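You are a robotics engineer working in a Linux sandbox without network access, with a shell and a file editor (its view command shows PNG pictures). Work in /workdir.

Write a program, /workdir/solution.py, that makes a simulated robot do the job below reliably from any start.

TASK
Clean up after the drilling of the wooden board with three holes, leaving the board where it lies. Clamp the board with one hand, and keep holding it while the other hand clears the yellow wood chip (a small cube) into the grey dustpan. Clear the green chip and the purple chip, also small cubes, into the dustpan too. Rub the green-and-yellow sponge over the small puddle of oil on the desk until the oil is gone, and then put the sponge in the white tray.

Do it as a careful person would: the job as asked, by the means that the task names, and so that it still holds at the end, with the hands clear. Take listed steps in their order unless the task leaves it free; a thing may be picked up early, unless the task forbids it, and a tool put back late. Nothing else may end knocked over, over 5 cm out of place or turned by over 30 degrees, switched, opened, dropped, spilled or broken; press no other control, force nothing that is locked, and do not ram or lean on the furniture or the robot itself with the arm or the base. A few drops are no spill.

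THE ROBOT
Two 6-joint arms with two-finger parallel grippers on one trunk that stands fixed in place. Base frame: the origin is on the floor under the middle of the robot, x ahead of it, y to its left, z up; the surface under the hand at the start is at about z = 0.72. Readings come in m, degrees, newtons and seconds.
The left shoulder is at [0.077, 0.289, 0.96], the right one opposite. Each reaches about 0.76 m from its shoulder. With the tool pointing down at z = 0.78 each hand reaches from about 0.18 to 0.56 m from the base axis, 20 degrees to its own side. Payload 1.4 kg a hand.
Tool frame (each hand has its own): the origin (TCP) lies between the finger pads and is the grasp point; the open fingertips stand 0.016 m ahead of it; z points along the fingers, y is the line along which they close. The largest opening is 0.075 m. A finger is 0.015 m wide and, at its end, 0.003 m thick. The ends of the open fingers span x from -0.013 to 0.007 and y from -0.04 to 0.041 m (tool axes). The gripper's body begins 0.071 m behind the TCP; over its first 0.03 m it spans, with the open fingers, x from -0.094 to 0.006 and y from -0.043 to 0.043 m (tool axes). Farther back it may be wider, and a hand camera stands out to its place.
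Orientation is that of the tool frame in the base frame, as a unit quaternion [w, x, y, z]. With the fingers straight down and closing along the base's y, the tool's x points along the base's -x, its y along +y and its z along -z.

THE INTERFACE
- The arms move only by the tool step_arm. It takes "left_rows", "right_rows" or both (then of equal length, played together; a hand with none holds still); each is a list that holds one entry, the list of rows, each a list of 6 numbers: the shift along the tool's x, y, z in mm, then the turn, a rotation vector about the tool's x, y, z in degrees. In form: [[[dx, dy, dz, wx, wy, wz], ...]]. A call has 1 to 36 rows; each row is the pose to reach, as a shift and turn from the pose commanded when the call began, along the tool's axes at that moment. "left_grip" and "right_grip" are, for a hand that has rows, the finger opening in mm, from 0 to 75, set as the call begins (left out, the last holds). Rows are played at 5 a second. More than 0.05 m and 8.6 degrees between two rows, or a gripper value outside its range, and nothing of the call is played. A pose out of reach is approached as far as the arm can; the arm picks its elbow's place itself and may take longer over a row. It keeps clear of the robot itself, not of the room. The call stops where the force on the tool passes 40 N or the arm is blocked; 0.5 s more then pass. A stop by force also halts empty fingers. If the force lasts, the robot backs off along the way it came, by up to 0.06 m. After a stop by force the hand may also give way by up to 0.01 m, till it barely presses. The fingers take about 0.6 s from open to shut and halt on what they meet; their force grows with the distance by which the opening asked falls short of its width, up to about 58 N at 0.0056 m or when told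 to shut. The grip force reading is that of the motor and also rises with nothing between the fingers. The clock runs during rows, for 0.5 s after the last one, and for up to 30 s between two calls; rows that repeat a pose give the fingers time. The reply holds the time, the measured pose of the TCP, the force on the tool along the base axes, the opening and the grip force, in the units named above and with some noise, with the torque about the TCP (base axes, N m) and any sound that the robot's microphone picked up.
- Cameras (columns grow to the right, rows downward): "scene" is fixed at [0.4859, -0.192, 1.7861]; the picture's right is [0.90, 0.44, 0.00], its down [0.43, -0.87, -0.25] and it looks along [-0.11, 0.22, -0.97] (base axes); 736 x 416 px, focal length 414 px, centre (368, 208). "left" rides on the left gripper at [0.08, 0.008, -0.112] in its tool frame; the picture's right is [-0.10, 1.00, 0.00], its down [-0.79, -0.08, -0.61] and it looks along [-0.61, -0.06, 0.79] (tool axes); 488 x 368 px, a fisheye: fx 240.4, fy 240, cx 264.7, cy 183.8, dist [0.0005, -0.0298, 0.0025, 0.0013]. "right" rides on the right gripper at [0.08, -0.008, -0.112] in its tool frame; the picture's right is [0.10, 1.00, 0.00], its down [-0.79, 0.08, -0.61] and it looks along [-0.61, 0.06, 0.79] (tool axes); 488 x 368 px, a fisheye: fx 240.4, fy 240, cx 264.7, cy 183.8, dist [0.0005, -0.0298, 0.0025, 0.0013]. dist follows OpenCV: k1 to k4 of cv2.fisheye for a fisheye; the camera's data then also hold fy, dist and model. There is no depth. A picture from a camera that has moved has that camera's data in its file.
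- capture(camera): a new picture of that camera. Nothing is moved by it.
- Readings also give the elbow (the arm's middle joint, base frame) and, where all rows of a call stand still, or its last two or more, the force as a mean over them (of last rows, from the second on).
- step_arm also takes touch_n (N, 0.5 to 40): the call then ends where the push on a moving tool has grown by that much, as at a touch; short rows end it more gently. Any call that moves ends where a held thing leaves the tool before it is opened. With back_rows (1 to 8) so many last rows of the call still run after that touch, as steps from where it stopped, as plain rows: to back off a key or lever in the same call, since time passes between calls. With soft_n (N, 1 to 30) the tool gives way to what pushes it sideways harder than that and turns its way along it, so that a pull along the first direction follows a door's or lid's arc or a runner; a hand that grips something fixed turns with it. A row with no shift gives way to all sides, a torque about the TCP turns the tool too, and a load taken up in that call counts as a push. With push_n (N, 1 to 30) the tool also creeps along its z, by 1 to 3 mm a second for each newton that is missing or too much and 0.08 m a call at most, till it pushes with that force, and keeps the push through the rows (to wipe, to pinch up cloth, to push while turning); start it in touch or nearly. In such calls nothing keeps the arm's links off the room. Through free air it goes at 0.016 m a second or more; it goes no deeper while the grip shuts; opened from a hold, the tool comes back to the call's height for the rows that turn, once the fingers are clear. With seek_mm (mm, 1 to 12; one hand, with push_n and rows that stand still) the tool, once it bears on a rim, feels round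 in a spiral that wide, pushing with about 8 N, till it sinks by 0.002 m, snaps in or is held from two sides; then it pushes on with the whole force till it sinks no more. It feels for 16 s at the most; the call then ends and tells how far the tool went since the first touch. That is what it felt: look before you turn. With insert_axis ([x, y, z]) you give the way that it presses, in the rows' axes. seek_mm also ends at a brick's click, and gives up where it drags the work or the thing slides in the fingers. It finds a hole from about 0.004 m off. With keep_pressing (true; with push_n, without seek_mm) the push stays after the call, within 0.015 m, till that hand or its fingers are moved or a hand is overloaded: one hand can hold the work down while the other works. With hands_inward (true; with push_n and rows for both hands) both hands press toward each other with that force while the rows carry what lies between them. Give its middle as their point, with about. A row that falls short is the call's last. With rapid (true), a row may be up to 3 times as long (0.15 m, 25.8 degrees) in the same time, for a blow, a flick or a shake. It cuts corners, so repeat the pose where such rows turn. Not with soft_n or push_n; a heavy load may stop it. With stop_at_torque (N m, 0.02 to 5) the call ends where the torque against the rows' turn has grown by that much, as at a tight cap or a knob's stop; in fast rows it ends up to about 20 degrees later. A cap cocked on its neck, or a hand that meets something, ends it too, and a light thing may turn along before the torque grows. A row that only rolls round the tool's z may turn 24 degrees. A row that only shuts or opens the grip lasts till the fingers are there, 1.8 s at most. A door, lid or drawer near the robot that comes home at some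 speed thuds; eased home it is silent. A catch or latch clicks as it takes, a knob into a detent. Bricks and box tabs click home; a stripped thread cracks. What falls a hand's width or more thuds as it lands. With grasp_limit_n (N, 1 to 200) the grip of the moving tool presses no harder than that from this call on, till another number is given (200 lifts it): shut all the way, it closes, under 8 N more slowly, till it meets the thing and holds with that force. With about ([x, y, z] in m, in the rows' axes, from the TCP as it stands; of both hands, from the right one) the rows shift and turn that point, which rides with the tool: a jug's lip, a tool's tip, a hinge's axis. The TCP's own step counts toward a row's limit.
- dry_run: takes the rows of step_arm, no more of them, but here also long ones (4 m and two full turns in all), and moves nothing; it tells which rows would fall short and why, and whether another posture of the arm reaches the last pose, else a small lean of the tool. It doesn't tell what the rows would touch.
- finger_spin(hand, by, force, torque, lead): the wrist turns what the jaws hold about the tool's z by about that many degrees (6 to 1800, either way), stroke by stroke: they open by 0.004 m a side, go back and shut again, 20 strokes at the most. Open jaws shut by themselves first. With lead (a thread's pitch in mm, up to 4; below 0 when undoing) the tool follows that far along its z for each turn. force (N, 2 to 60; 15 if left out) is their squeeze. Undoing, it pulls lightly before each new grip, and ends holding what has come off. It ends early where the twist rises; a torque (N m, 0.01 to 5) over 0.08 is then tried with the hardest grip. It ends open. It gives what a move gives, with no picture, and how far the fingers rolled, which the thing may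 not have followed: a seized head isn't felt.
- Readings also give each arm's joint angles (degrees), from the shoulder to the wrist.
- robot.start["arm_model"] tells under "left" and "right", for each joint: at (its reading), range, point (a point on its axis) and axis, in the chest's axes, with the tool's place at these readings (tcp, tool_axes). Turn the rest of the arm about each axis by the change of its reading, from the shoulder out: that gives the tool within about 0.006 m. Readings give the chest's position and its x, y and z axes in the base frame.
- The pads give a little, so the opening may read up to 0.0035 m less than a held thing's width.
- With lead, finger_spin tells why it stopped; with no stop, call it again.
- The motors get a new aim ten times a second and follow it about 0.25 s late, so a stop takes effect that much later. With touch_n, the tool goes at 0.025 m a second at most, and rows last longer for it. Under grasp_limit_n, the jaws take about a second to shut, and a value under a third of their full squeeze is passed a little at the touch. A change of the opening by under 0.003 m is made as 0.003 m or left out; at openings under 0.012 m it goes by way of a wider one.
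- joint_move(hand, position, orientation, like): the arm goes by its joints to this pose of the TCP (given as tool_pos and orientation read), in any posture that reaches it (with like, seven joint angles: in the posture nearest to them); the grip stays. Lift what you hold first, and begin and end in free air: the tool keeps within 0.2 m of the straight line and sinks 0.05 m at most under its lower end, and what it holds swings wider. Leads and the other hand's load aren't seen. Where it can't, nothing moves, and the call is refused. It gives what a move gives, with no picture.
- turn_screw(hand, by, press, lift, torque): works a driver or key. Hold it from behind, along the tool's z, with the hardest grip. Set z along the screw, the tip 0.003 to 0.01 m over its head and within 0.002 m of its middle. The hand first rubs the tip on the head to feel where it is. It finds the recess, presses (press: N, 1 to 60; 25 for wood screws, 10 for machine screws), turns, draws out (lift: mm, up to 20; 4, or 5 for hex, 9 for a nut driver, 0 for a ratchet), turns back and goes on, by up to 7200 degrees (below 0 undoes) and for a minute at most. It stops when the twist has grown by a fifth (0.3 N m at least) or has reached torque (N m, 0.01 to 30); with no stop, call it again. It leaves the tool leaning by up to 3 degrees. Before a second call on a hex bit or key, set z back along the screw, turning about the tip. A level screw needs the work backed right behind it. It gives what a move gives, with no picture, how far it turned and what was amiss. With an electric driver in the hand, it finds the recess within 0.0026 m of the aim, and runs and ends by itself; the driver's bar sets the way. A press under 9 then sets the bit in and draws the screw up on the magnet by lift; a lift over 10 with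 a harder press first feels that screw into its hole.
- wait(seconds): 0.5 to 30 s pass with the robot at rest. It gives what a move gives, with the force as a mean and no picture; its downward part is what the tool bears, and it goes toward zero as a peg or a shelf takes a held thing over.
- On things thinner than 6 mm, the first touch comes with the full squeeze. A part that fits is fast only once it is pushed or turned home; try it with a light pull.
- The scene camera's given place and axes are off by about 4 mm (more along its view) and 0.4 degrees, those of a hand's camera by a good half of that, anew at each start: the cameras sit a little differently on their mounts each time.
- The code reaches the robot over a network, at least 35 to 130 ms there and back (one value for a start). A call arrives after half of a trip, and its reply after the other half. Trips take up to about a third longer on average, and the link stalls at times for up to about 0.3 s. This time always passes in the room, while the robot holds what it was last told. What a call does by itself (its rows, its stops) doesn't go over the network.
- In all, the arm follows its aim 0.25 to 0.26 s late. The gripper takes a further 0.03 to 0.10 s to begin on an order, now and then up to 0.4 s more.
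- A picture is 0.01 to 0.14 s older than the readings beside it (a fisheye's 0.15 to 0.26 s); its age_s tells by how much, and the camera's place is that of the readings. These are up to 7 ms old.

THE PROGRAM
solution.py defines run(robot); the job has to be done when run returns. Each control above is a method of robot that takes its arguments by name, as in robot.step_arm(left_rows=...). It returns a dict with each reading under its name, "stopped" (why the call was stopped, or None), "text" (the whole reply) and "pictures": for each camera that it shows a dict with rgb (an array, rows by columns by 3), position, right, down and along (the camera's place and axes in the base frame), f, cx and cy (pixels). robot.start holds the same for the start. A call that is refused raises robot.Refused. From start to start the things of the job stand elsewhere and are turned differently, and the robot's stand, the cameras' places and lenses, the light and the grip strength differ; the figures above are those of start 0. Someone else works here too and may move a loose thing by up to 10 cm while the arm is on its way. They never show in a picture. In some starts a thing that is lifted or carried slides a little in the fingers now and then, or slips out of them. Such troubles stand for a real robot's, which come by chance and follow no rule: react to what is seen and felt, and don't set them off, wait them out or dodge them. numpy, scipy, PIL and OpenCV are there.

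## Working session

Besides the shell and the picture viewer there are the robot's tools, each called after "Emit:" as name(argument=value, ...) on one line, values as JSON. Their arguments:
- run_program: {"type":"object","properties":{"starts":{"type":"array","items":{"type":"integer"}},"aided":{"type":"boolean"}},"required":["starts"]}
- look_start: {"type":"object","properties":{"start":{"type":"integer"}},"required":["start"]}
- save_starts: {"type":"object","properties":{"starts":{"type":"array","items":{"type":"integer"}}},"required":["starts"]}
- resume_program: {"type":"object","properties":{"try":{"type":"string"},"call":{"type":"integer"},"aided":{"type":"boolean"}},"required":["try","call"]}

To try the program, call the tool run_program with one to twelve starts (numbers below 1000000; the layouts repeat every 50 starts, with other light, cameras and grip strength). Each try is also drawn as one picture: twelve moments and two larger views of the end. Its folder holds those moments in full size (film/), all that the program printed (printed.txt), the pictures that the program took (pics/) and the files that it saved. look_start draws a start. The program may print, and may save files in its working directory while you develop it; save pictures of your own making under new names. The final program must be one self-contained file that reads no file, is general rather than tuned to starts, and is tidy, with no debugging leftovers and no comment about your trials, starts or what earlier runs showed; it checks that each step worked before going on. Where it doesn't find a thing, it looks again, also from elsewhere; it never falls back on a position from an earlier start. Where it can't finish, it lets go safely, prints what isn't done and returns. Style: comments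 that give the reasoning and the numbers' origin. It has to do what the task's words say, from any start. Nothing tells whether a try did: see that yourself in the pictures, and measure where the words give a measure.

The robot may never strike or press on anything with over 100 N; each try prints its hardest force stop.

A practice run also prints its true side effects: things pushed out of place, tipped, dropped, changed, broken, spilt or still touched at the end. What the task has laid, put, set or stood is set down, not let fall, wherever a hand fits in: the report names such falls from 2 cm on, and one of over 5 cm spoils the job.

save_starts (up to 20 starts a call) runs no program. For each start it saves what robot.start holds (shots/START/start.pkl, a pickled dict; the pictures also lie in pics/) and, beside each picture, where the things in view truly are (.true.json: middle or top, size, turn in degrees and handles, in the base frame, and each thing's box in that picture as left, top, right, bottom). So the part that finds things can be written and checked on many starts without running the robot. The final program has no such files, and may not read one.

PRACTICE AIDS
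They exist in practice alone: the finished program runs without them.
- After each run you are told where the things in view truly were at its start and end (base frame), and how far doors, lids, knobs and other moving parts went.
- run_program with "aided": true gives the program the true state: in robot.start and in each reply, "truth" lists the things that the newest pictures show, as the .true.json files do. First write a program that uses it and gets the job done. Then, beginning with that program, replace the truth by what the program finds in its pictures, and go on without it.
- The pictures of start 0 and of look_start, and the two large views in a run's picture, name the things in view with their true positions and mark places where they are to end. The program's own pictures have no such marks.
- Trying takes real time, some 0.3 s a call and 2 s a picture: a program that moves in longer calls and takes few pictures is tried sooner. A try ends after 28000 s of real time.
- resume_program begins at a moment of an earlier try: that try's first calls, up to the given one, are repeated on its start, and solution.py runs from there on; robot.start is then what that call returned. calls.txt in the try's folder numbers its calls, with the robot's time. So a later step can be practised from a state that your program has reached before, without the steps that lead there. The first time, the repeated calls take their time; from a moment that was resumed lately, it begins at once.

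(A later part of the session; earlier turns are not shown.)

```bash
cd /workdir && cat src/c_vis.py
```

```text
# ---------------------------------------------------------------- the things' shapes
# All in the thing's own frame (origin under its middle), measured in the cameras' pictures.

CHIPS = ("yellow", "green", "purple")
CHIP = 0.03                                   # edge of a chip
BOARD = (0.064, 0.2, 0.026)
SPONGE = (0.09, 0.06, 0.032)
PAN_FLOOR, TRAY_FLOOR = 0.005, 0.004
SQUARE_HOLE, ROUND_HOLE, OBLONG_HOLE = -0.07, -0.014, 0.054    # along the board; all 0.034 wide


def corners(x, y, z0, z1):
    return grid((-x / 2, x / 2), (-y / 2, y / 2), (z0, z1)).T


def rounded(x, y, r, z):
    a = np.radians([0, 45, 90])
    quarter = np.c_[x / 2 - r + r * np.cos(a), y / 2 - r + r * np.sin(a), [z] * 3]
    return np.vstack([quarter * [i, j, 1] for i in (1, -1) for j in (1, -1)])


def ring(points):
    return np.stack([points, np.roll(points, -1, 0)], 1)


def board_rims():
    """The rims of the holes, and for each piece of rim the middle of its hole. The square one comes last."""
    a = np.radians(np.arange(0, 360, 30))
    square = np.array([[-1, -1, 0], [1, -1, 0], [1, 1, 0], [-1, 1, 0]])
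    circle = 0.0174 * np.c_[np.cos(a), np.sin(a), 0 * a]
    middles = np.array([[0, y, BOARD[2]] for y in [OBLONG_HOLE] * 4 + [ROUND_HOLE] * 12 + [SQUARE_HOLE] * 4])
    return np.vstack([ring(square * [0.017, 0.032, 0]), ring(circle), ring(square * 0.017)]) + middles[:, None], middles


RIMS = board_rims()
HULL = {name: corners(CHIP, CHIP, 0, CHIP) for name in CHIPS}
HULL["board"] = corners(BOARD[0], BOARD[1], 0, BOARD[2])
HULL["sponge"] = np.vstack([rounded(0.092, 0.062, 0.007, z) for z in (0.026, 0.032)])   # its green layer
HULL["foam"] = np.vstack([rounded(0.09, 0.06, 0.007, z) for z in (0.006, 0.032)])       # its yellow layer, if it lies upside down
HULL["tray"] = rounded(0.169, 0.119, 0.015, 0.032)               # its rim; the walls mirror the wood
HULL["pan"] = np.array([[x, y, z] for y in (-0.121, 0.121)       # the lip is at +x, the handle at -x
                        for x, z in ((-0.082, 0), (-0.08, 0.051), (0, 0.043), (0.132, 0.002))])
# The point that a thing's patch of colour is centred on, and that patch's area from above.
PATCH = {name: ((0, 0, CHIP / 2), 0.0011) for name in CHIPS}
PATCH.update(board=((0, OBLONG_HOLE, BOARD[2]), 0.0021), sponge=((0, 0, 0.03), 0.0057), foam=((0, 0, 0.025), 0.0065),
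             tray=((0, 0, 0.02), 0.018), pan=((0, 0, 0.01), 0.038))
SYMMETRY = dict({name: 90 for name in CHIPS}, board=360, pan=360, sponge=180, foam=180, tray=180)
# The mix of red, green and blue that is higher inside a thing's outline than on the desk.
CONTRAST = dict(yellow=(0.2, 0.85, -1), green=(-1, 0, 0), purple=(0, -1, 0), sponge=(-1, 0, 0), foam=(0, 1, -1),
                tray=(-0.7, 0, 0.7), pan=(-1, 0, 0.2), board=(0, -1, 0))
ALIKE = dict(yellow=["sponge"], green=["sponge"], sponge=["green"], foam=["yellow"])
PUDDLE_AREA, PUDDLE_RADIUS = 0.0016, 0.045    # what a puddle measures; 7 mm more than it reaches
WORK_AREA = np.array([[0.12, -0.5], [0.92, 0.5]])              # about what the two arms reach
WINDOW = np.ones((5, 5), np.uint8)            # the pixels over which a sharp edge is blurred


def outline(name, place, eye, covered=True):
    """A thing's edges as seen from eye, in its own frame, and for each a point on its inner side."""
    if name == "board":                       # wood on wood: only the holes stand out, unless a chip covers one
        return [part[:-4] if covered else part for part in RIMS]
    V = HULL[name]
    d = V - apply(inv(placed(place)), eye)
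    z = d.mean(0) / np.linalg.norm(d.mean(0))
    across = np.linalg.svd(z[None])[2][1:]
    flat = d @ across.T / np.maximum(d @ z, 1e-3)[:, None]
    order = cv2.convexHull(flat.astype(np.float32), returnPoints=False)[:, 0]
    return ring(V[order]), np.tile(V.mean(0), (len(order), 1))


def surface(things, name, xy):
    """Height of what the named thing rests on at xy."""
    for base, low, high, top in (("board", (-0.032, -0.1), (0.032, 0.1), BOARD[2]),
                                 ("pan", (-0.08, -0.12), (0.1, 0.12), PAN_FLOOR),
                                 ("tray", (-0.073, -0.048), (0.073, 0.048), TRAY_FLOOR)):
        if name not in ("board", "pan", "tray") and base in things:
            p = apply(inv(placed(things[base])), [xy[0], xy[1], 0])[:2]
            if within(p, (low, high)):
                return DESK + top
    return DESK


# ---------------------------------------------------------------- seeing

def sample(image, uv):
    uv = np.asarray(uv, np.float32)
    flat = uv.reshape(len(uv), -1, 2)
    out = cv2.remap(image, flat, None, cv2.INTER_LINEAR, borderMode=cv2.BORDER_REPLICATE)
    return out.reshape(uv.shape[:-1] + image.shape[2:])


def contours(mask, least):
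    """The outlines of those patches that are at least so many pixels thick."""
    mask = cv2.morphologyEx(mask.astype(np.uint8), cv2.MORPH_OPEN, np.ones((least, least), np.uint8))
    return cv2.findContours(mask, cv2.RETR_EXTERNAL, cv2.CHAIN_APPROX_NONE)[0]


def within(points, bounds):
    return np.all(points > bounds[0]) and np.all(points < bounds[1])


def camera_pose(picture):
    u, _, vt = np.linalg.svd(np.stack([picture["right"], picture["down"], picture["along"]], 1))
    return pose(picture["position"], u @ vt)


class View:
    """One picture. Colours are taken relative to the desk's, which undoes light and colour cast."""

    def __init__(self, picture, arms=(), bias=0.0, mount=None, opening=0.0, desk=None):
        self.rgb = np.asarray(picture["rgb"])
        self.T = shifted(camera_pose(picture), bias)
        self.f = np.array([picture["f"], picture.get("fy", picture["f"])], float)
        self.c = np.array([picture["cx"], picture["cy"]], float)
        self.k = np.array(picture["dist"], float) if picture.get("model") == "fisheye" else None
        self.tool = None if mount is None else self.T @ inv(mount)
        self.doubt = 10 if mount is None else 54                 # px; a hand is off by up to 6 degrees and 25 mm
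        self.covered = True                   # whether the yellow chip may lie on the board's square hole
        image = cv2.GaussianBlur(self.rgb.astype(np.float32), (0, 0), 0.8) + 2
        self.open = np.zeros(image.shape[:2], np.float32)        # 1 where the desk can be seen
        self.open[3:-3, 3:-3] = 1
        for *middle, radius in arms:
            ahead = apply(inv(self.T), middle)[2]
            if ahead > 2 * radius:
                cv2.circle(self.open, self.project(middle).round().astype(int), int(self.f[0] * (radius + 0.006) / ahead), 0, -1)
        if mount is not None:
            self.open[self.own_hand(mount, opening) > 0] = 0
            v, u = np.indices(self.open.shape)
            self.open[np.hypot(u - self.c[0], v - self.c[1]) > 1.04 * self.f[0]] = 0      # beyond the lens's circle
        if desk is None:                      # a camera's first picture shows more wood on the desk than anything else
            uv = self.project(grid(np.arange(0.3, 0.9, 0.02), np.arange(-0.3, 0.4, 0.02), [DESK]).T)
            colours = sample(image, uv)[sample(self.open, uv) == 1]
            desk = np.median(colours[colours[:, 1] > 0.6 * np.percentile(colours[:, 1], 75)], 0)
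        r, g, b = np.moveaxis(image / desk, -1, 0)
        wood = (self.open > 0) & (g > 0.5) & (r > 0.8 * b) & (r < 1.75 * b) & (r > 0.78 * g) & (r < 1.26 * g)
        self.desk = np.median(image[wood], 0) if wood.any() else desk
        self.image = image / self.desk
        logs = np.log(self.image + 0.02)
        self.light = logs[..., 1]
        self.red, self.blue = logs[..., 0] - self.light, logs[..., 2] - self.light
        self.tint = self.blue + 1.2 * self.red                   # low on oil, but not in shade, which also reddens
        self.pale = self.blue > 0.2 + 0.35 * np.clip(self.light, 0, 0.35)     # more so than the desk's sheen

    def correct(self, shift, swing):
        """Takes over the hand's error as a look from nearby has shown it."""
        true = pose(self.tool[:3, 3] + shift, swing @ self.tool[:3, :3])
        self.T, self.tool, self.doubt = true @ inv(self.tool) @ self.T, true, 24

    def project(self, points, T=None):
        T = self.T if T is None else T
        X = (np.asarray(points, float) - T[:3, 3]) @ T[:3, :3]
        if self.k is None:
            return X[..., :2] / X[..., 2:] * self.f + self.c
        r = np.maximum(np.hypot(X[..., 0], X[..., 1]), 1e-9)
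        angle = np.minimum(np.arctan2(r, X[..., 2]), 1.8)        # the lens model folds back farther out
        return X[..., :2] * (angle * self.stretch(angle) / r)[..., None] * self.f + self.c

    def stretch(self, angle):
        return np.polyval(np.r_[self.k[::-1], 1], angle ** 2)

    def on_plane(self, uv, z):
        """Where the rays of these pixels meet the level z (far off, for rays that don't)."""
        m = (np.asarray(uv, float) - self.c) / self.f
        ahead = np.ones_like(m[..., :1])
        if self.k is not None:
            angle = bent = np.maximum(np.linalg.norm(m, axis=-1, keepdims=True), 1e-9)
            for _ in range(8):
                angle = bent / self.stretch(angle)
            m, ahead = m * np.sin(angle) / bent, np.cos(angle)
        d = np.concatenate([m, ahead], -1) @ self.T[:3, :3].T
        return self.T[:3, 3] + d * (z - self.T[2, 3]) / np.minimum(d[..., 2:], -1e-3)

    def own_hand(self, mount, opening):
        """The pixels that the camera's own gripper covers."""
        finger = np.array([[0.008, 0, 0.017], [-0.012, 0, 0.017], [0.008, 0.004, 0.017], [0.008, 0.025, -0.055],
                           [0.008, 0.025, -0.066], [0.008, 0, -0.066], [-0.094, 0, -0.06]]) + [0, opening / 2, 0]
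        body = grid((0.009, -0.094), (-0.055, 0.055), (-0.062, -0.2)).T
        mask = np.zeros(self.rgb.shape[:2], np.uint8)
        for V in (finger, finger * [1, -1, 1], body):
            dense = np.linspace(V[:, None], V[None], 5).reshape(-1, 3)
            cv2.fillConvexPoly(mask, cv2.convexHull(self.project(dense, mount).round().astype(np.int32)), 1)
        return cv2.dilate(mask, np.ones((9, 9), np.uint8))

    def colour(self, name):
        """The pixels that have the thing's colour. The limits lie about halfway to the desk's."""
        light, red, blue = self.light, self.red, self.blue
        if name == "purple":
            return (red > 0.45) & (blue > 0.6) & (light + red > -1.7)
        if name in ("green", "sponge"):
            return (red < -0.5) & (light > -1.9)
        if name == "yellow":                  # in the shade, lit by the desk, wood is nearly as yellow
            return (blue < -0.8 + np.clip(1.75 * light, -0.7, 0)) & (np.abs(red - 0.1) < 0.22) & (light > -1.3)
        if name == "foam":
            return (self.tint < -0.3 + 0.6 * np.minimum(light, 0)) & (np.abs(red) < 0.25) & (light > -1.3)
        if name == "board":                   # a hole: wood, darker than all within a hole's width
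            width = int(0.05 * self.f[0] / (self.T[2, 3] - DESK)) | 1
            around = cv2.morphologyEx(light, cv2.MORPH_CLOSE, cv2.getStructuringElement(cv2.MORPH_ELLIPSE, (width, width)))
            return (light < around - 0.2) & (blue < 0.15) & (red > 0)
        return self.pale & (red < 0) & (light > -0.9)            # the pan's and the tray's grey

    def patches(self, name):
        """Middles of the patches of colour that are about the thing's size."""
        anchor, area = PATCH[name]
        found = []
        for contour in contours(self.colour(name) * self.open, 3):
            points = self.on_plane(contour[:, 0], DESK + anchor[2])
            m = cv2.moments((points[:, :2] * 1000).astype(np.float32))
            if 0.2 < m["m00"] * 1e-6 / area < (4 if name in CHIPS else 2):
                xy = np.array([m["m10"], m["m01"]]) / m["m00"] / 1000
                if within(xy, WORK_AREA):
                    found.append(self.project([xy[0], xy[1], DESK + anchor[2]]))
        return found

    def edge_samples(self, name, place, T=None):
        """Points along the outline: in the thing's frame, in the picture, and their outward normals."""
        T = self.T if T is None else T
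        at = placed(place)
        edges, inner = outline(name, place, T[:3, 3], self.covered)
        ends = self.project(apply(at, edges), T)
        counts = np.clip(np.linalg.norm(ends[:, 1] - ends[:, 0], axis=1) / 3, 1, 12).astype(int)
        k = np.repeat(np.arange(len(edges)), counts)
        along = edges[k, 1] - edges[k, 0]
        P = edges[k, 0] + np.concatenate([0.1 + 0.8 * (np.arange(n) + 0.5) / n for n in counts])[:, None] * along
        uv = self.project(apply(at, P), T)
        t = self.project(apply(at, P + 0.01 * along), T) - uv
        N = np.c_[t[:, 1], -t[:, 0]] / np.maximum(np.linalg.norm(t, axis=1, keepdims=True), 1e-9)
        inward = self.project(apply(at, P + 0.01 * (inner[k] - P)), T) - uv
        return P, uv, N * -np.sign((inward * N).sum(1))[:, None]

    def match(self, name, guesses, span):
        """Slides the outline of each guessed place by up to span pixels; gives the best score, place and shift."""
        if name == "board":
            inside = -np.clip(self.light, -1.2, 0.4) / 0.25
        elif name == "pan":                   # grey, or the black of its lip and shaded walls
            inside = self.pale | (self.light < -1.1)
        else:
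            inside = self.colour(name)
        blur = 1.0 if self.tool is None else 1.8                 # a hand's unknown tilt distorts the outline
        inside = cv2.GaussianBlur(inside.astype(np.float32), (0, 0), blur)
        steps = np.linspace(-span, span, 2 * int(np.ceil(span / 2)) + 1)
        shifts = grid(steps, steps).T[:, None]
        best = (-1.0, None, None)
        for place in guesses:
            at = placed(place)
            _, uv, N = self.edge_samples(name, place)
            seen = sample(self.open, uv + shifts)
            step = np.clip(sample(inside, uv - 2.5 * blur * N + shifts) - sample(inside, uv + 2.5 * blur * N + shifts), -0.3, 1)
            score = (step * seen).sum(1) / np.maximum(seen.sum(1), 0.4 * len(uv))
            if name == "pan":                 # its outline is nearly square: the black lip tells the front
                lip, floor = (sample(self.light, self.project(apply(at, grid([x], (-0.08, -0.04, 0, 0.04, 0.08), [0.004]).T)) + shifts)
                              for x in (0.11, 0.06))
                score = 0.7 * score + 0.3 * np.clip(floor - lip, 0, 1).mean(1)
            score -= 0.04 * np.linalg.norm(shifts[:, 0], axis=1) / span      # no sliding along a half-hidden outline
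            i = score.argmax()
            if score[i] > best[0]:
                best = (score[i], place, shifts[i, 0])
        return best

    def edges_near(self, name, place, T, reach):
        """For each point of the outline the sharpest step of colour within reach pixels across it."""
        P, uv, N = self.edge_samples(name, place, T)
        steps = np.arange(-reach - 1, reach + 1.01, 0.5)
        profile = sample(self.image, uv[:, None] + steps[:, None] * N[:, None]) @ np.array(CONTRAST[name])
        drop, at = profile[:, :-4] - profile[:, 4:], steps[2:-2]
        i = np.clip((drop * np.exp(-0.5 * (at / reach) ** 2)).argmax(1), 1, len(at) - 2)
        a, b, c = (drop[np.arange(len(drop)), i + j] for j in (-1, 0, 1))
        offset = at[i] + 0.5 * np.clip(0.5 * (a - c) / np.minimum(a - 2 * b + c, -1e-6), -1, 1)
        seen = sample(self.open, uv) > 0.99
        return P, uv + offset[:, None] * N, N, seen * np.clip((b - 0.03) / 0.07, 0, 1), seen

    def fit(self, name, place, shift):
        """Fits the thing's place to its edges. A hand's true height and tilt differ from the readings
        by some mm and degrees, so they are fitted too. Gives the share of the outline that fits,
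        the place, and the true pose of the camera."""
        pivot = (self.T if self.tool is None else self.tool)[:3, 3]
        spread = np.r_[0.05, 0.05, 0.5, (0.009, 0.045, 0.045) if self.tool is not None else (1e-6,) * 3]

        def unpack(x):
            R = Rotation.from_rotvec([x[4], x[5], 0]).as_matrix()
            camera = pose(pivot + R @ (self.T[:3, 3] - pivot) + x[3] * UP, R @ self.T[:3, :3])
            return place + [x[0], x[1], 0, x[2]], camera

        def miss(x):
            at, camera = unpack(x)
            return ((self.project(apply(placed(at), P), camera) - uv) * N).sum(1)

        def solve(x, weight, outlier):
            for _ in range(3):
                r = miss(x)
                J = np.stack([(miss(x + e) - r) / 1e-5 for e in np.eye(6) * 1e-5], 1)
                w = weight / (1 + (r / outlier) ** 2) ** 2 / 1.5 ** 2              # edges are good to 1.5 px
                x = x - np.linalg.solve(J.T @ (J * w[:, None]) + np.diag(spread ** -2.0), J.T @ (w * r) + x / spread ** 2)
            return x

        P, uv, N = self.edge_samples(name, place)
        uv = uv + shift
        x = solve(np.zeros(6), 0.1 * sample(self.open, uv) + 0.01, np.inf)         # first the outline as it was matched
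        for reach in (10, 8, 6, 4, 2.5, 2.5) if self.tool is not None else (3, 2.5, 2):
            P, uv, N, weight, seen = self.edges_near(name, *unpack(x), reach)
            x = solve(x, weight, 0.35 * reach)
        share = (weight * (np.abs(miss(x)) < 1.3)).sum() / max(seen.sum(), 0.4 * len(seen))
        return (share, *unpack(x))

    def find(self, name, things, expected=None, least=0.0):
        """Looks for a thing: all over the picture, or round the place where it is expected.
        Gives its place and the camera's true pose, or None. A find rates up to 2.5, a little more where expected,
        and has to rate least."""
        anchor = np.array(PATCH[name][0])
        self.covered = "yellow" not in things or things["yellow"][2] == DESK + BOARD[2]
        found = []

        def judge(score, place, shift, trust=0.0):
            if score > 0.45:
                share, place, camera = self.fit(name, place, shift)
                # A hand may see a thing beside what it is known to lie on.
                afloat = abs(place[2] - surface(things, name, place[:2])) > 0.01 and not (trust and self.tool is not None)
                # A corner of the sponge has the colours of two of the chips: neither may lie where the other is known to.
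                pairs = [(things[other], place) if name in CHIPS else (place, things[other])
                         for other in ALIKE.get(name, ()) if other in things]
                mixed_up = any(np.all(np.abs(apply(inv(placed(sponge)), chip[:3])) < (0.05, 0.035, 1)) for sponge, chip in pairs)
                astray = expected is not None and np.linalg.norm(place[:2] - expected[:2]) > 0.15    # it is moved by 0.1 m at most
                if share > 0.45 and not (afloat or mixed_up or astray):
                    in_view = sample(self.open, self.edge_samples(name, place, camera)[1]).mean()
                    found.append((score + share + 0.5 * in_view + trust, place, camera))

        if expected is not None:
            judge(*self.match(name, [expected + [0, 0, 0, a] for a in np.radians([-8, -4, 0, 4, 8])], self.doubt), trust=0.25)
        if not found or found[0][0] < 2.35:
            for uv in self.patches(name):
                z = surface(things, name, self.on_plane(uv, DESK + BOARD[2] + anchor[2]))
                if z != DESK + BOARD[2]:
                    z = surface(things, name, self.on_plane(uv, DESK + anchor[2]))
                middle = self.on_plane(uv, z + anchor[2])
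                yaws = np.radians(np.arange(0, SYMMETRY[name], 6))
                guesses = [np.r_[(middle - turn(2, yaw) @ anchor)[:2], z, yaw] for yaw in yaws]
                span = {"pan": 0.04, "tray": 0.025}.get(name, 0.012) * self.f[0] / np.linalg.norm(middle - self.T[:3, 3])
                judge(*self.match(name, guesses, span))
        rating, *best = max(found, key=lambda entry: entry[0], default=[-1])
        if name == "sponge" and not found:
            return self.find("foam", things, expected, least=1.9)
        return best if rating >= least else None

    def bare(self, things):
        """The pixels of the desk that neither an arm nor a known thing covers."""
        parts = contours((self.wood() & (self.light > -0.5)) * self.open, 7)      # the floor is brown too, but darker
        largest = max(map(cv2.contourArea, parts), default=0)
        mask = np.ones(self.open.shape, np.uint8)
        if largest:
            cv2.fillConvexPoly(mask, cv2.convexHull(np.vstack([c for c in parts if cv2.contourArea(c) > largest / 10])), 0)
        for name, place in things.items():
            for V in [HULL[name]] + [corners(sx, sy, 0, top) + [x, y, 0] for x, y, sx, sy, top in BOXES[name]]:
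                V = apply(placed(place), V + 0.007 * np.sign(V - V.mean(0)))
                cv2.fillConvexPoly(mask, cv2.convexHull(self.project(V).round().astype(np.int32)), 1)
        return (self.open > 0) & (mask == 0)

    def wood(self):
        return (np.abs(self.red - 0.08) < 0.25) & (self.blue > -0.8) & ~self.pale & (self.light > -1)

    def on_desk(self, contour):
        return self.on_plane(contour[:, 0], DESK)[:, :2].astype(np.float32)

    def oil(self, things):
        """The middle of the puddle, or None. Oil takes a third of the blue out of the wood's colour,
        and a glare may cover all of it but a thin rim. Shade and the light thrown by yellow things
        look much the same, but only oil has a sharp rim with dry wood round most of it."""
        bare = self.bare(things)
        size = 0.05 * self.f[0] / (self.T[2, 3] - DESK)
        desk = bare & (np.abs(self.red - 0.05) < 0.28) & (self.blue > -0.9) & (self.blue < 0.6) & (self.light > -1)
        wet = np.zeros_like(desk)
        for _ in range(2):                    # compared with the dry wood round about
            dry = (desk & ~wet).astype(np.float32)
            light, tint = (values - cv2.GaussianBlur(values * dry, (0, 0), size) / (cv2.GaussianBlur(dry, (0, 0), size) + 1e-6)
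                           for values in (self.light, self.tint))
            glare = bare & (light > 0.05) & (light + tint > 0.2) & (self.blue > 0.1)
            wet = glare | desk & (tint < -0.15) & (np.abs(light) < 0.3)
        dry = (desk & ~wet & (np.abs(light) < 0.25)).astype(np.float32)
        deepest = cv2.erode(self.tint, WINDOW)
        sharp = cv2.morphologyEx(self.tint + light * glare, cv2.MORPH_GRADIENT, WINDOW) > 0.15
        best = (0.5, None)                    # the share of the outline that is such a rim
        for contour in contours(cv2.morphologyEx(wet.astype(np.uint8), cv2.MORPH_CLOSE, WINDOW), 3):
            points = self.on_desk(contour)
            if PUDDLE_AREA / 2 < cv2.contourArea(points) < 3 * PUDDLE_AREA and within(points, WORK_AREA):
                (u, v), outward = contour[:, 0].T, contour[:, 0] - contour.mean(0)
                outside = contour[:, 0] + 5 * outward / np.linalg.norm(outward, axis=1, keepdims=True)
                rim = sharp[v, u] & (sample(dry, outside) == 1) & (sample(self.tint, outside) > deepest[v, u] + 0.08)
                if rim.mean() > best[0]:
                    best = (rim.mean(), (points[rim].min(0) + points[rim].max(0)) / 2)
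        return best[1]

    def stains(self, things, middle):
        """The points near middle where the tint changes sharply, as at the rim of what is left of a puddle.
        A fleck of 8 mm changes it by 0.23 in the scene picture; the wood's and the camera's grain by 0.09 at most."""
        change = cv2.morphologyEx(self.tint, cv2.MORPH_GRADIENT, WINDOW)
        v, u = np.nonzero((change > 0.13) & (cv2.erode(self.bare(things).astype(np.uint8), WINDOW) > 0))
        points = self.on_plane(np.c_[u, v], DESK)[:, :2]
        return points[np.linalg.norm(points - middle, axis=1) < PUDDLE_RADIUS]

    def hides(self, balls, middle):
        """Whether any of the balls is in the way of the view of a puddle."""
        depth = apply(inv(self.T), np.vstack([balls[:, :3], [*middle, DESK]]))[:, 2]
        off = np.linalg.norm(self.project(balls[:, :3]) - self.project([*middle, DESK]), axis=1) / self.f[0]
        return np.any(off < (balls[:, 3] + 0.015) / depth[:-1] + PUDDLE_RADIUS / depth[-1])

    def clutter(self, things):
        """Boxes round whatever else shows on the desk that is neither wood nor shade. Heights can't
        be seen from above, so a thing is taken to be as high as it is wide, up to 0.06 m."""
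        foreign = self.pale | (np.abs(self.red - 0.08) > 0.3) | (self.blue < -1.1) | (self.light < -1.5)
        known = np.array([place[:2] for place in things.values()]).reshape(-1, 2)
        boxes = []
        for contour in contours(self.bare(things) & foreign, 4):
            points = self.on_desk(contour)
            (x, y), size, yaw = cv2.minAreaRect(points)
            covers = np.abs((known - (x, y)) @ turn(2, np.radians(yaw))[:2, :2]) < np.array(size) / 2 + 0.02
            if any(within(p, WORK_AREA) for p in points) and not covers.all(1).any():
                boxes.append((x, y, np.radians(yaw), size[0] / 2, size[1] / 2, DESK + min(*size, 0.06)))
        return np.reshape(boxes, (-1, 6))
```

```bash
cd /workdir && cat src/z_dev.py devsrc/trouble.py mock.py chk.py ed.py | cut -c1-190
```

```text
# ---- DEV ONLY: logging wrappers
import time as _time
_LOG = open("log.txt", "w", buffering=1)
_print = print


def note(*a):
    _print(*a, file=_LOG)


def print(*a):
    _print(*a)
    note("##", *a)


def _pl(p):
    return "(%.3f %.3f %.3f %.0f)" % (*p[:3], np.degrees(p[3]))


def _desc(T):
    R = T[:3, :3]; y = R[:, 1]; h = np.degrees(np.arctan2(-y[0], y[1])); M = turn(2, -np.radians(h)) @ R
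    return "%s h%+.0f l%.0f c%.0f" % (T[:3, 3].round(3), h, np.degrees(np.arctan2(M[0, 2], -M[2, 2])), np.degrees(np.arcsin(y[2])))


class _Robot:
    def __init__(self, robot):
        self.r, self.start, self.Refused, self.n, self.last = robot, robot.start, robot.Refused, 0, robot.start

    def __getattr__(self, name):
        def call(**k):
            self.n += 1
            out = getattr(self.r, name)(**k)
            if name != "capture":
                self.last = out
            else:
                note(f"  [{self.n}] capture {k['camera']}")
            return out
        return call


def _wrap(cls, name, after=None, before=None):
    f = getattr(cls, name)

    def g(self, *a, **k):
        if before:
            before(self, *a, **k)
        t = _time.process_time()
        out = f(self, *a, **k)
        self._dt = _time.process_time() - t
        if after:
            after(self, out, *a, **k)
        return out
    setattr(cls, name, g)


def _line(arm, n, e, out, o=()):
    r, h = arm.robot.last, arm.hand
    note(f"  [{arm.robot.n}] {r['clock']:.1f} {h[0]} n{n} at {np.round(arm.at[:3, 3], 3)} {e} "
         f"F {np.round(r[h + '_wrist_force'], 0)} o {arm.opening * 1000:.1f} g {arm.squeeze} {[k for k in o if k != 'insert_axis'] or ''} {(out or '')[:60]}")
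    if "out of reach" in r["text"] or out and "left the tool" not in out:
        note("TEXT", " | ".join(l for l in r["text"].split("\n") if "reach" in l or "stop" in l or h + "_joint" in l or "sound" in l)[:400])
    for l in r["text"].split("\n"):
        if "sound" in l or "heard" in l:
            note("SOUND", l)


def _play(arm, out, poses, opening, gain):
    _line(arm, len(poses), f"e {((arm.at - poses[-1])[:3, 3] * 1000).round(1)} {apart(arm.at, poses[-1])[1]:.1f}", out)


def _step(arm, out, rows, opening=None, **o):
    if o:
        _line(arm, len(rows), "", out, o)


def _find(view, out, name, things, expected=None, least=0):
    if view.tool is not None:
        if out is None:
            note("sight", name, "NONE", getattr(view, "_share", None))
        elif expected is not None:
            d = out[0] - expected; per = SYMMETRY[name]
            note("sight", name, (d[:3] * 1000).round(1), "%.1f" % ((np.degrees(d[3]) + per / 2) % per - per / 2), "dz %.1f" % ((out[1] @ inv(view.T) @ view.tool - view.tool)[2, 3] * 1000),
                 "tilt", np.degrees(rotvec(out[1][:3, :3] @ view.T[:3, :3].T)).round(1)[:2], "share %.2f" % view._share)


_wrap(Arm, "play", _play)
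_wrap(Arm, "step", _step)
_wrap(Arm, "bear_down", lambda arm, out, f: _line(arm, 0, "BEAR lead %s" % np.degrees(arm.lead).round(1), None))
_wrap(Job, "draw_near", lambda j, out, arm, name, st: out and note("DRAWN", name))
_wrap(View, "fit", lambda v, out, *a: setattr(v, "_share", out[0]))
_wrap(View, "find", _find)
_wrap(Job, "survey", lambda j, out: note("survey", " ".join(k[:3] + _pl(v) for k, v in j.things.items()), "unseen", set(THINGS) - set(out), "oil", j.puddle, "clutter", len(j.clutter)))
_wrap(Job, "plan", lambda j, out, arm, name, *a: note("plan", arm.hand, name, "%.1f" % out[0], "%.1fs" % j._dt, out[1] and ("pick %.1f %s" % (out[1].cost, _desc(out[1].T))),
      out[2] and "partner %.1f %s gap %.0f" % (out[2].cost, _desc(out[2].T), 1000 * gaps(out[1].balls[None], out[2].balls[None])[0, 0])))
_route = route


def route(*a):
    t = _time.process_time()
    out = _route(*a)
    if len(a) == 7 and (out is None or _time.process_time() - t > 1):
        note("route", a[0], a[6], out and len(out), "%.1fs" % (_time.process_time() - t))
    return out


_wrap(Job, "approach", lambda j, out, arm, name, st: note("arrived", name))
_wrap(Job, "put", None, lambda j, arm, spots: note("put", arm.hand, arm.load))
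_wrap(Job, "oil_left", lambda j, out, *a: note("oil", len(out), "open %.2f" % sample(j.scene.bare(j.things).astype(np.float32), j.scene.project(np.c_[j.puddle + 0.04 * turn(2, YAWS)[:, :2, 0


def run(robot):
    Job(_Robot(robot)).run()


_wrap(Job, "recover", None, lambda j: note("RECOVER", j.setbacks))


# ---- DEV ONLY: emulated troubles
_T = {}


def _setup(robot):
    rng = np.random.default_rng(int(np.asarray(robot.start["pictures"]["scene"]["rgb"]).sum()))
    _T.update(rng=rng, move=list(rng.choice(["board", "green", "purple", "sponge", "pan", "tray"], 2, replace=False)),
              slip=list(rng.choice(["yellow", "green", "purple", "sponge"], 2, replace=False, p=[.3, .15, .15, .4])), skip=int(rng.integers(0, 4)))
    print("TROUBLE plan", _T["move"], _T["slip"])


def _corrupt(job, name):
    if name not in _T["move"] or name not in job.things:
        return
    _T["move"].remove(name)
    rng = _T["rng"]
    rest = {k: v for k, v in job.things.items() if k != name and not (name == "board" and k == "yellow") and not (name == "pan" and v[2] > DESK)}
    for _ in range(200):
        a = rng.random() * 6.283
        d = np.r_[rng.uniform(0.03, 0.1) * np.array([np.cos(a), np.sin(a)]), 0, rng.normal() * 0.2]
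        p = job.things[name] + d
        pts = np.linspace(HULL[name][:, None], HULL[name][None], 6).reshape(-1, 3) * [1, 1, 0]
        if distances(np.c_[apply(placed(p), pts), np.zeros(len(pts))], boxes_of(rest) + list(job.clutter)).min() > 0.025 \
                and 0.3 < p[0] < 0.62 and -0.32 < p[1] < 0.33:
            M = placed(p) @ inv(placed(job.things[name]))
            for k in set(job.things) - set(rest):
                job.things[k] = np.r_[apply(M, job.things[k][:3])[:2], job.things[k][2], job.things[k][3] + d[3]]
            print("TROUBLE moved", name, d.round(3))
            return


def _before_choose(job, name, *a):
    _corrupt(job, "board" if name == "yellow" else name)
    if name in CHIPS and _T["rng"].random() < 0.5:
        _corrupt(job, "pan")


_wrap(Job, "choose", None, _before_choose)
_wrap(Job, "stow_sponge", None, lambda job: _corrupt(job, "tray"))
_follow = Arm.follow


def _slipping(arm, poses, opening=None, gain=1.0):
    import sys
    if arm.load in _T["slip"] and sys._getframe(1).f_code.co_name == "travel" and len(poses) > 3:
        if arm.load == "sponge" and _T["skip"] > 0:
            _T["skip"] -= 1
        else:
            _T["slip"].remove(arm.load)
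            k = int(_T["rng"].integers(1, len(poses) - 1))
            _follow(arm, poses[:k], opening, gain)
            print("TROUBLE slip", arm.load, arm.at[:3, 3].round(3))
            arm.step(np.zeros((3, 6)), 0.075 if arm.load == "sponge" else 0.045)
            arm.step(np.zeros((3, 6)), ACROSS if arm.load == "sponge" else 0.0)
            poses = poses[k:]
    return _follow(arm, poses, opening, gain)


Arm.follow = _slipping


def run(robot):
    _setup(robot)
    Job(_Robot(robot)).run()
"""Kinematic dry run of the job's logic on the saved layouts."""
import sys,os,io
for f in ('a_base','b_arm','c_vis','d_plan','e_act','f_job'): exec(open(f'src/{f}.py').read())
exec(open('dev.py').read())
def _desc(T):
    R = T[:3, :3]; y = R[:, 1]; h = np.degrees(np.arctan2(-y[0], y[1])); M = turn(2, -np.radians(h)) @ R
    return "h%+.0f l%.0f" % (h, np.degrees(np.arctan2(M[0, 2], -M[2, 2]))) + (" c%.0f" % np.degrees(np.arcsin(y[2])) if abs(y[2]) > .05 else "")
class Fake:
    class Refused(Exception): pass
    def __init__(s,n):
        s.start=pickle.load(open(f'shots/{n}/start.pkl','rb'));s.T={h:read_pose(s.start,h) for h in SIDE};s.A=dict(s.T);s.o={h:.075 for h in SIDE};s.g={h:0 for h in SIDE};s.t=0;s.calls=0
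    def reply(s):
        r={'stopped':None}
        for h in SIDE:
            x,y,z,w=Rotation.from_matrix(s.T[h][:3,:3]).as_quat();r.update({h+'_tool_pos':s.T[h][:3,3],h+'_orientation':[w,x,y,z],h+'_opening':s.o[h],h+'_finger_force':s.g[h]})
        return r
    def wait(s,seconds): return s.reply()
    def capture(s,camera): return {'pictures':s.start['pictures']}
    def step_arm(s,**k):
        s.calls+=1
        if k.get('keep_pressing'): s.notes.append('PRESS')
        for h in SIDE:
            if h+'_rows' in k:
                rows=np.array(k[h+'_rows'][0]);P=s.A[h]@pose(rows[:,:3]/1000,Rotation.from_rotvec(np.radians(rows[:,3:])).as_matrix());s.t+=len(P)/5+.5
                for A,B in zip([s.A[h]]+list(P),P):
                    d,a=apart(A,B)
                    if d>.05 or a>8.6: raise s.Refused(f'row {d} {a}')
                if slack(joints(h,P)).min()<-2: s.notes.append(f'reach{slack(joints(h,P)).min():.0f}')
                q=joints(h,s.T[h])
                for B,a in zip(P,joints(h,P)): d=friction(h,B);q=np.clip(q,a-d,a+d)
                s.A[h]=P[-1]
                if sys._getframe(3).f_code.co_name=='bear_down': s.notes.append('PRESS')
                elif rows.any(): s.T[h]=frames(h,q)[3]
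                if h+'_grip' in k:
                    g=k[h+'_grip']/1000;s.o[h]=g if g or k.get('grasp_limit_n',200)>100 else s.width;s.g[h]=10 if k.get('grasp_limit_n',200)<100 else 0
        return s.reply()
class MJob(Job):
    def spot(s,view,name,hidden=False):
        if name=='oil':
            if not Job.spot(s,view,name): s.puddle=apply(placed(s.truth["tray"]*[1,1,1,0]),[0,.2,0])[:2]
            return True
        if name not in s.things: s.things[name]=s.truth[name]
        return True
    def survey(s):
        out=Job.survey(s)
        if not hasattr(s,'first'):
            s.first=View(s.robot.start['pictures']['scene'],s.b0);th=dict(s.things)
            for k in th:
                f=s.first.find(k,th,th[k])
                if f: th[k]=f[0]
            s.cl=s.first.clutter(th);s.cl=s.cl[np.linalg.norm(s.cl[:,:2]-s.truth['tray'][:2],axis=1)>.08];s.puddle=None;keep=s.things;s.things=th;s.spot(s.first,'oil');s.things=keep
        s.scene,s.clutter=s.first,s.cl
        if CLEAN: s.scene.bare=lambda th,v=s.scene:View.bare(v,th)
        return out
    def sight(s,arm,name,stance,again=False,needed=True):
        s.robot.width=stance.shut or .03
        return stance.T
    def draw_near(s,arm,name,st):
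        p=s.things[name];m=slide(arm.hand,name,p,st,s.boxes(name));o=Job.draw_near(s,arm,name,st)
        if o:
            T=m@placed(p);s.truth[name]=np.r_[T[:2,3],DESK,np.arctan2(T[1,0],T[0,0])];s.robot.notes.append(f"DRAW {1000*np.linalg.norm(T[:2,3]-p[:2]):.0f} {np.degrees(np.arctan2(m[1,0],m[0,0
        return o
    def put(s,arm,spots):
        nm=arm.load;Job.put(s,arm,spots)
        if s.things[nm][2]==DESK: s.robot.notes.append(f"@{s.things[nm][:2].round(2)}")
    def oil_left(s,arm,stance):
        Job.oil_left(s,arm,stance)
        if s.rubs==1: s.robot.notes.append(f"look{arm.at[:3,3].round(2)}")
        return np.zeros((0,2))
    def plan(s,arm,name,goals,partners=None):
        t=time.time();o=Job.plan(s,arm,name,goals,partners)
        if partners is not None or name!='yellow': s.robot.notes.append(f"{arm.hand[0]}:{name[:3]} {o[0]:.1f}"+(f" {_desc(o[1].T)} s{1000*spare(joints(arm.hand,o[1].T)):.0f}" if o[0]>3 and o
        return o
CLEAN=False
_route=route
def route(*a):
    t=time.time();o=_route(*a)
    if len(a)==7 and (o is None or time.time()-t>3): r.notes.append(f"route{a[6][0]}{'!' if o is None else ''} {time.time()-t:.0f}s")
    return o
if __name__=='__main__':
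  _p=print
  for n in [int(a) for a in sys.argv[1:]] or range(50):
    r=Fake(n);r.notes=[];j=MJob(r);j.truth=true_things(n);j.b0=np.vstack([a.balls() for a in j.arms]);t=time.time()
    print=lambda *a:r.notes.append(' '.join(map(str,a))[:70])
    j.run()
    _p(n,' | '.join(r.notes).replace('The job is done.','ok'),j.set_down or '',f'{time.time()-t:.0f}s',flush=True)
"""chk.py RUN: setbacks, presses and slow spots from the logs"""
import sys,glob,re
for d in sorted(sum([glob.glob(f'runs/{r}*') for r in sys.argv[1:]],[])):
    L=open(d+'/log.txt').read().split('\n')
    F=[max(map(abs,map(float,m.group(1).split()))) for l in L for m in [re.search(r'F \[(.*?)\]',l)] if m]
    print(d[5:],'rubs',[l.split()[1] for l in L if l.startswith('oil')],'Fmax',max(F),'rec',sum(l.startswith('RECOVER') for l in L),*[k for k in ('BEAR','DRAWN','SOUND','TEXT','NONE') if any
def sub(f,a,b):
    f='/workdir/src/'+{'a':'a_base','b':'b_arm','c':'c_vis','d':'d_plan','e':'e_act','f':'f_job'}[f]+'.py'
    s=open(f).read(); assert s.count(a)==1,(f,a,s.count(a)); open(f,'w').write(s.replace(a,b))
def block(f,a,b,new):
    f='/workdir/src/'+{'a':'a_base','b':'b_arm','c':'c_vis','d':'d_plan','e':'e_act','f':'f_job'}[f]+'.py'
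    s=open(f).read(); assert s.count(a)==1,(a,s.count(a)); i=s.index(a); j=s.index(b,i+1) if b else len(s); open(f,'w').write(s[:i]+new+s[j:])
```

```bash
cd /workdir && ls runs | tail -8; ls runs/042* | head -20; cat oilcheck.py | cut -c1-170
```

```text
042_start557
042_start562
042_start568
042_start570
042_start572
042_start575
042_start577
042_start581
runs/042_start552:
calls.txt
film
film.png
log.txt
pics
printed.txt
solution.py

runs/042_start553:
calls.txt
film
film.png
log.txt
pics
printed.txt
solution.py

runs/042_start554:
calls.txt
"""oilcheck.py run_number : first and last scene picture round the puddle, and the last hand view"""
import sys,glob
for f in ('a_base','b_arm','c_vis','d_plan'): exec(open(f'src/{f}.py').read())
exec(open('dev.py').read())
ims=[]
for d in sorted(sum([glob.glob(f'runs/{r}*') for r in sys.argv[1:]],[])):
    n=int(d.split('start')[1]);fs=sorted(glob.glob(d+'/pics/*scene.png'))
    v=View(loadpic(fs[1]));th=true_things(n);o=v.oil(th)
    if o is None: o=pickle.load(open("oiltruth.pkl","rb"))[n%50];print("oil unseen",n)
    c=o;u,w=v.project([*c,DESK]).astype(int)
    for f in (fs[1],fs[-1]):
        im=np.ascontiguousarray(cv2.resize(loadpic(f)['rgb'][max(w-28,0):w+28,max(u-32,0):u+32],(160,140),interpolation=cv2.INTER_CUBIC))
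        cv2.putText(im,str(n),(2,12),0,0.45,(255,0,0));ims.append(im)
mont(ims,'v/oil.png',8,1)
```

```bash
cd /workdir && for s in 556 570 575; do echo "== $s"; grep -v "^  \[" runs/042_start$s/log.txt | grep -v "^survey" | cut -c1-170 | awk '/green/{exit} {print}' | head -34; done
```

```text
== 556
plan left yellow 9.4 5.3s pick 4.9 [ 0.456 -0.226  0.767] h-51 l60 c10 partner 0.2 [ 0.529 -0.127  0.752] h+72 l25 c10 gap 24
sight board [-1.5  3.9  0. ] 0.3 dz -1.8 tilt [-0.1  2.9] share 1.00
sight board [-1.9 -0.6  0. ] -0.2 dz -1.4 tilt [0.1 0.7] share 0.98
arrived board
plan left yellow 10.8 0.5s pick 4.9 [ 0.453 -0.223  0.767] h-51 l60 c10 partner 0.0 [ 0.528 -0.126  0.754] h+72 l26 c6 gap 20
sight yellow [  3.6 -35.1   0. ] 2.4 dz -30.6 tilt [3.9 0.1] share 1.00
## Setback: as the left hand sees the yellow, it can't get there this way
RECOVER 1
plan left yellow 16.6 4.2s pick 4.9 [ 0.456 -0.251  0.767] h-51 l60 c10 partner 6.6 [ 0.525 -0.169  0.752] h+72 l15 c10 gap 24
plan left yellow 10.4 2.6s pick 1.2 [ 0.462 -0.253  0.765] h-66 l55 c0 partner 6.7 [ 0.484 -0.301  0.766] h-30 l0 c35 gap 35
sight board [ 1.5 27.5  0. ] -0.1 dz -0.8 tilt [-0.4  2.4] share 1.00
sight board [-0.8  0.6  0. ] -0.2 dz -1.4 tilt [0.2 0.9] share 0.94
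arrived board
plan left yellow 12.2 0.5s pick 4.9 [ 0.456 -0.229  0.767] h-51 l60 c10 partner 0.0 [ 0.524 -0.142  0.748] h+72 l16 c7 gap 21
route left (0.042, 0.6) 3 1.1s
sight yellow [ 27.2 -32.7   0. ] 29.3 dz -29.9 tilt [4.6 0.5] share 1.00
## Setback: the yellow has been moved
RECOVER 2
plan left yellow 23.0 6.3s pick 10.5 [ 0.489 -0.27   0.765] h-45 l65 c10 partner 6.9 [ 0.518 -0.094  0.751] h-18 l5 c10 gap 19
plan left yellow 21.1 21.1s pick 10.5 [ 0.489 -0.27   0.765] h-45 l65 c10 partner 6.1 [ 0.547 -0.105  0.768] h-23 l15 c14 gap 25
plan right yellow 25.7 5.8s pick 1.1 [ 0.496 -0.291  0.766] h+61 l50 c0 partner 5.8 [ 0.493 -0.106  0.751] h-108 l40 c10 gap 104
sight board [-10.4  17.7   0. ] -1.0 dz -3.5 tilt [-0.7  2.5] share 1.00
sight board [-1.9  0.3  0. ] -0.0 dz -0.1 tilt [-0.   0.7] share 1.00
arrived board
plan left yellow inf 1.2s None None
## Setback: the hand on the board is in the way
RECOVER 3
plan left yellow 14.8 3.2s pick 9.6 [ 0.479 -0.255  0.765] h-45 l65 c10 partner 0.0 [ 0.518 -0.094  0.751] h-18 l5 c10 gap 21
plan left yellow 14.8 2.3s pick 9.6 [ 0.479 -0.255  0.765] h-45 l65 c10 partner 0.0 [ 0.518 -0.094  0.751] h-18 l5 c10 gap 21
plan right yellow 21.2 6.4s pick 1.1 [ 0.488 -0.273  0.764] h+61 l45 c0 partner 5.4 [ 0.483 -0.092  0.751] h-108 l35 c10 gap 83
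plan right yellow 18.9 6.2s pick 1.9 [ 0.491 -0.263  0.773] h-45 l-0 c-10 partner 3.2 [ 0.425 -0.242  0.764] h-63 l63 c40 gap 41
plan left yellow 15.6 1.6s pick 9.6 [ 0.479 -0.255  0.765] h-45 l65 c10 partner 0.0 [ 0.508 -0.077  0.752] h-18 l8 c12 gap 21
route left (0.042, 0.6) None 1.2s
sight yellow [-11.2   9.8   0. ] 1.5 dz -26.2 tilt [2.  2.8] share 0.96
== 570
plan left yellow 7.4 3.7s pick 1.3 [ 0.446 -0.072  0.765] h-19 l55 c0 partner 2.1 [ 0.511 -0.069  0.751] h+35 l16 c20 gap 25
sight board [-17.8  -4.5   0. ] -2.4 dz 0.4 tilt [-0.5 -1.5] share 1.00
sight board [ 2.  -3.4  0. ] -0.3 dz 0.3 tilt [-0.  -0.1] share 1.00
arrived board
plan left yellow 6.1 0.5s pick 1.2 [ 0.433 -0.079  0.765] h-19 l55 c0 partner 0.0 [ 0.497 -0.078  0.752] h+32 l16 c22 gap 24
sight yellow [ -0.9 -36.7   0. ] 10.6 dz -20.5 tilt [ 0.1 -0.2] share 0.89
## Setback: as the left hand sees the yellow, it can't get there this way
RECOVER 1
plan left yellow 13.1 4.5s pick 1.3 [ 0.432 -0.108  0.765] h-19 l55 c0 partner 7.4 [ 0.561 -0.062  0.751] h+35 l26 c20 gap 27
plan left yellow 9.3 4.1s pick 0.6 [ 0.445 -0.101  0.767] h-101 l45 c0 partner 6.9 [ 0.431 -0.153  0.764] h-70 l0 c50 gap 37
sight board [-8.7 35.   0. ] -2.2 dz 0.1 tilt [-0.8 -1.8] share 1.00
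sight board [-0.7 -0.5  0. ] 0.0 dz 0.2 tilt [-0.3 -0.2] share 1.00
arrived board
plan left yellow 7.1 0.2s pick 2.0 [ 0.425 -0.079  0.765] h-26 l55 c0 partner 0.0 [ 0.553 -0.032  0.75 ] h+33 l26 c22 gap 28
sight yellow NONE 0.43028795345319687
## Setback: the left hand doesn't see the yellow
RECOVER 2
plan left yellow 35.9 31.4s pick 22.6 [ 0.483 -0.17   0.748] h-34 l63 c30 partner 7.8 [ 0.505 -0.046  0.752] h+125 l25 c-10 gap 18
plan left yellow 12.3 3.6s pick 2.9 [ 0.502 -0.171  0.742] h-57 l40 c0 partner 6.9 [ 0.42  -0.118  0.764] h+130 l-0 c-50 gap 31
sight board [-0.4 16.8  0. ] -6.7 dz 6.1 tilt [ 0.8 -0.2] share 0.38
sight board [ 1.2 -2.2  0. ] -1.1 dz 2.5 tilt [0.2 0.6] share 0.56
arrived board
plan left yellow 4.8 0.1s pick 1.7 [ 0.502 -0.159  0.742] h-57 l40 c0 partner 0.0 [ 0.411 -0.094  0.753] h+123 l-2 c-49 gap 27
sight yellow NONE None
RECOVER 3
plan left yellow 13.1 3.3s pick 1.3 [ 0.439 -0.076  0.765] h-42 l55 c0 partner 8.6 [ 0.54  -0.034  0.75 ] h+35 l28 c30 gap 29
plan left yellow 9.7 3.4s pick 1.0 [ 0.438 -0.077  0.765] h-34 l55 c0 partner 7.6 [ 0.577 -0.007  0.766] h+80 l50 c0 gap 49
sight board [-4.8 -1.8  0. ] -0.3 dz 1.0 tilt [-0.5 -2.2] share 1.00
sight board [-0.7 -0.4  0. ] 0.1 dz 1.9 tilt [-0.1 -0.4] share 1.00
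arrived board
plan left yellow 2.7 0.2s pick 1.0 [ 0.434 -0.079  0.765] h-34 l55 c0 partner 0.0 [ 0.573 -0.008  0.76 ] h+80 l50 c3 gap 52
sight yellow [  1.5 -27.2   0. ] -6.8 dz -18.8 tilt [2.6 1.4] share 0.76
sight yellow [ 2.3 -4.4  0. ] 30.5 dz 1.6 tilt [1.1 0.3] share 0.98
arrived yellow
== 575
plan left yellow 8.4 0.6s pick 1.1 [ 0.569 -0.156  0.765] h-40 l55 c0 partner 4.2 [ 0.627 -0.184  0.75 ] h+6 l28 c30 gap 31
sight board [13.4  0.   0. ] -4.0 dz 15.7 tilt [ 0.8 -5. ] share 0.91
sight board [ 3.2 -1.1  0. ] 0.4 dz -1.8 tilt [-0.1 -0.8] share 0.96
arrived board
plan left yellow 5.5 0.1s pick 1.9 [ 0.582 -0.157  0.765] h-40 l55 c0 partner 0.0 [ 0.646 -0.185  0.742] h+7 l30 c30 gap 32
sight yellow [  2.  -38.5   0. ] -24.8 dz 7.7 tilt [-2.5 -0.2] share 0.69
## Setback: the yellow has been moved
RECOVER 1
plan left yellow 27.5 0.2s pick 7.6 [ 0.583 -0.183  0.769] h-35 l60 c-10 partner 13.8 [ 0.64  -0.194  0.75 ] h+6 l34 c30 gap 19
plan left yellow 17.4 0.4s pick 6.1 [ 0.583 -0.183  0.769] h-42 l60 c0 partner 9.7 [ 0.668 -0.196  0.764] h+37 l63 c40 gap 44
plan right yellow inf 0.1s None None
sight board [11.2 19.9  0. ] -4.0 dz 11.5 tilt [ 0.  -6.2] share 1.00
sight board [ 1.1 -1.   0. ] 0.1 dz 0.9 tilt [ 0.1 -0.4] share 0.98
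arrived board
plan left yellow 6.8 0.1s pick 4.8 [ 0.597 -0.17   0.767] h-42 l60 c0 partner 0.0 [ 0.677 -0.178  0.745] h+32 l60 c42 gap 40
sight yellow [-27.9  -6.1   0. ] -9.5 dz 11.2 tilt [-0.2 -2. ] share 0.74
sight yellow [3.8 3.7 0. ] -4.2 dz 0.7 tilt [ 1.6 -1.9] share 0.91
arrived yellow
put left yellow
sight pan [-19.8  -6.3   0. ] 3.3 dz 12.2 tilt [ 3.  -5.5] share 0.74
sight yellow [-15.9 -17.3   0. ] 6.0 dz 12.8 tilt [ 1.1 -1.2] share 1.00
```

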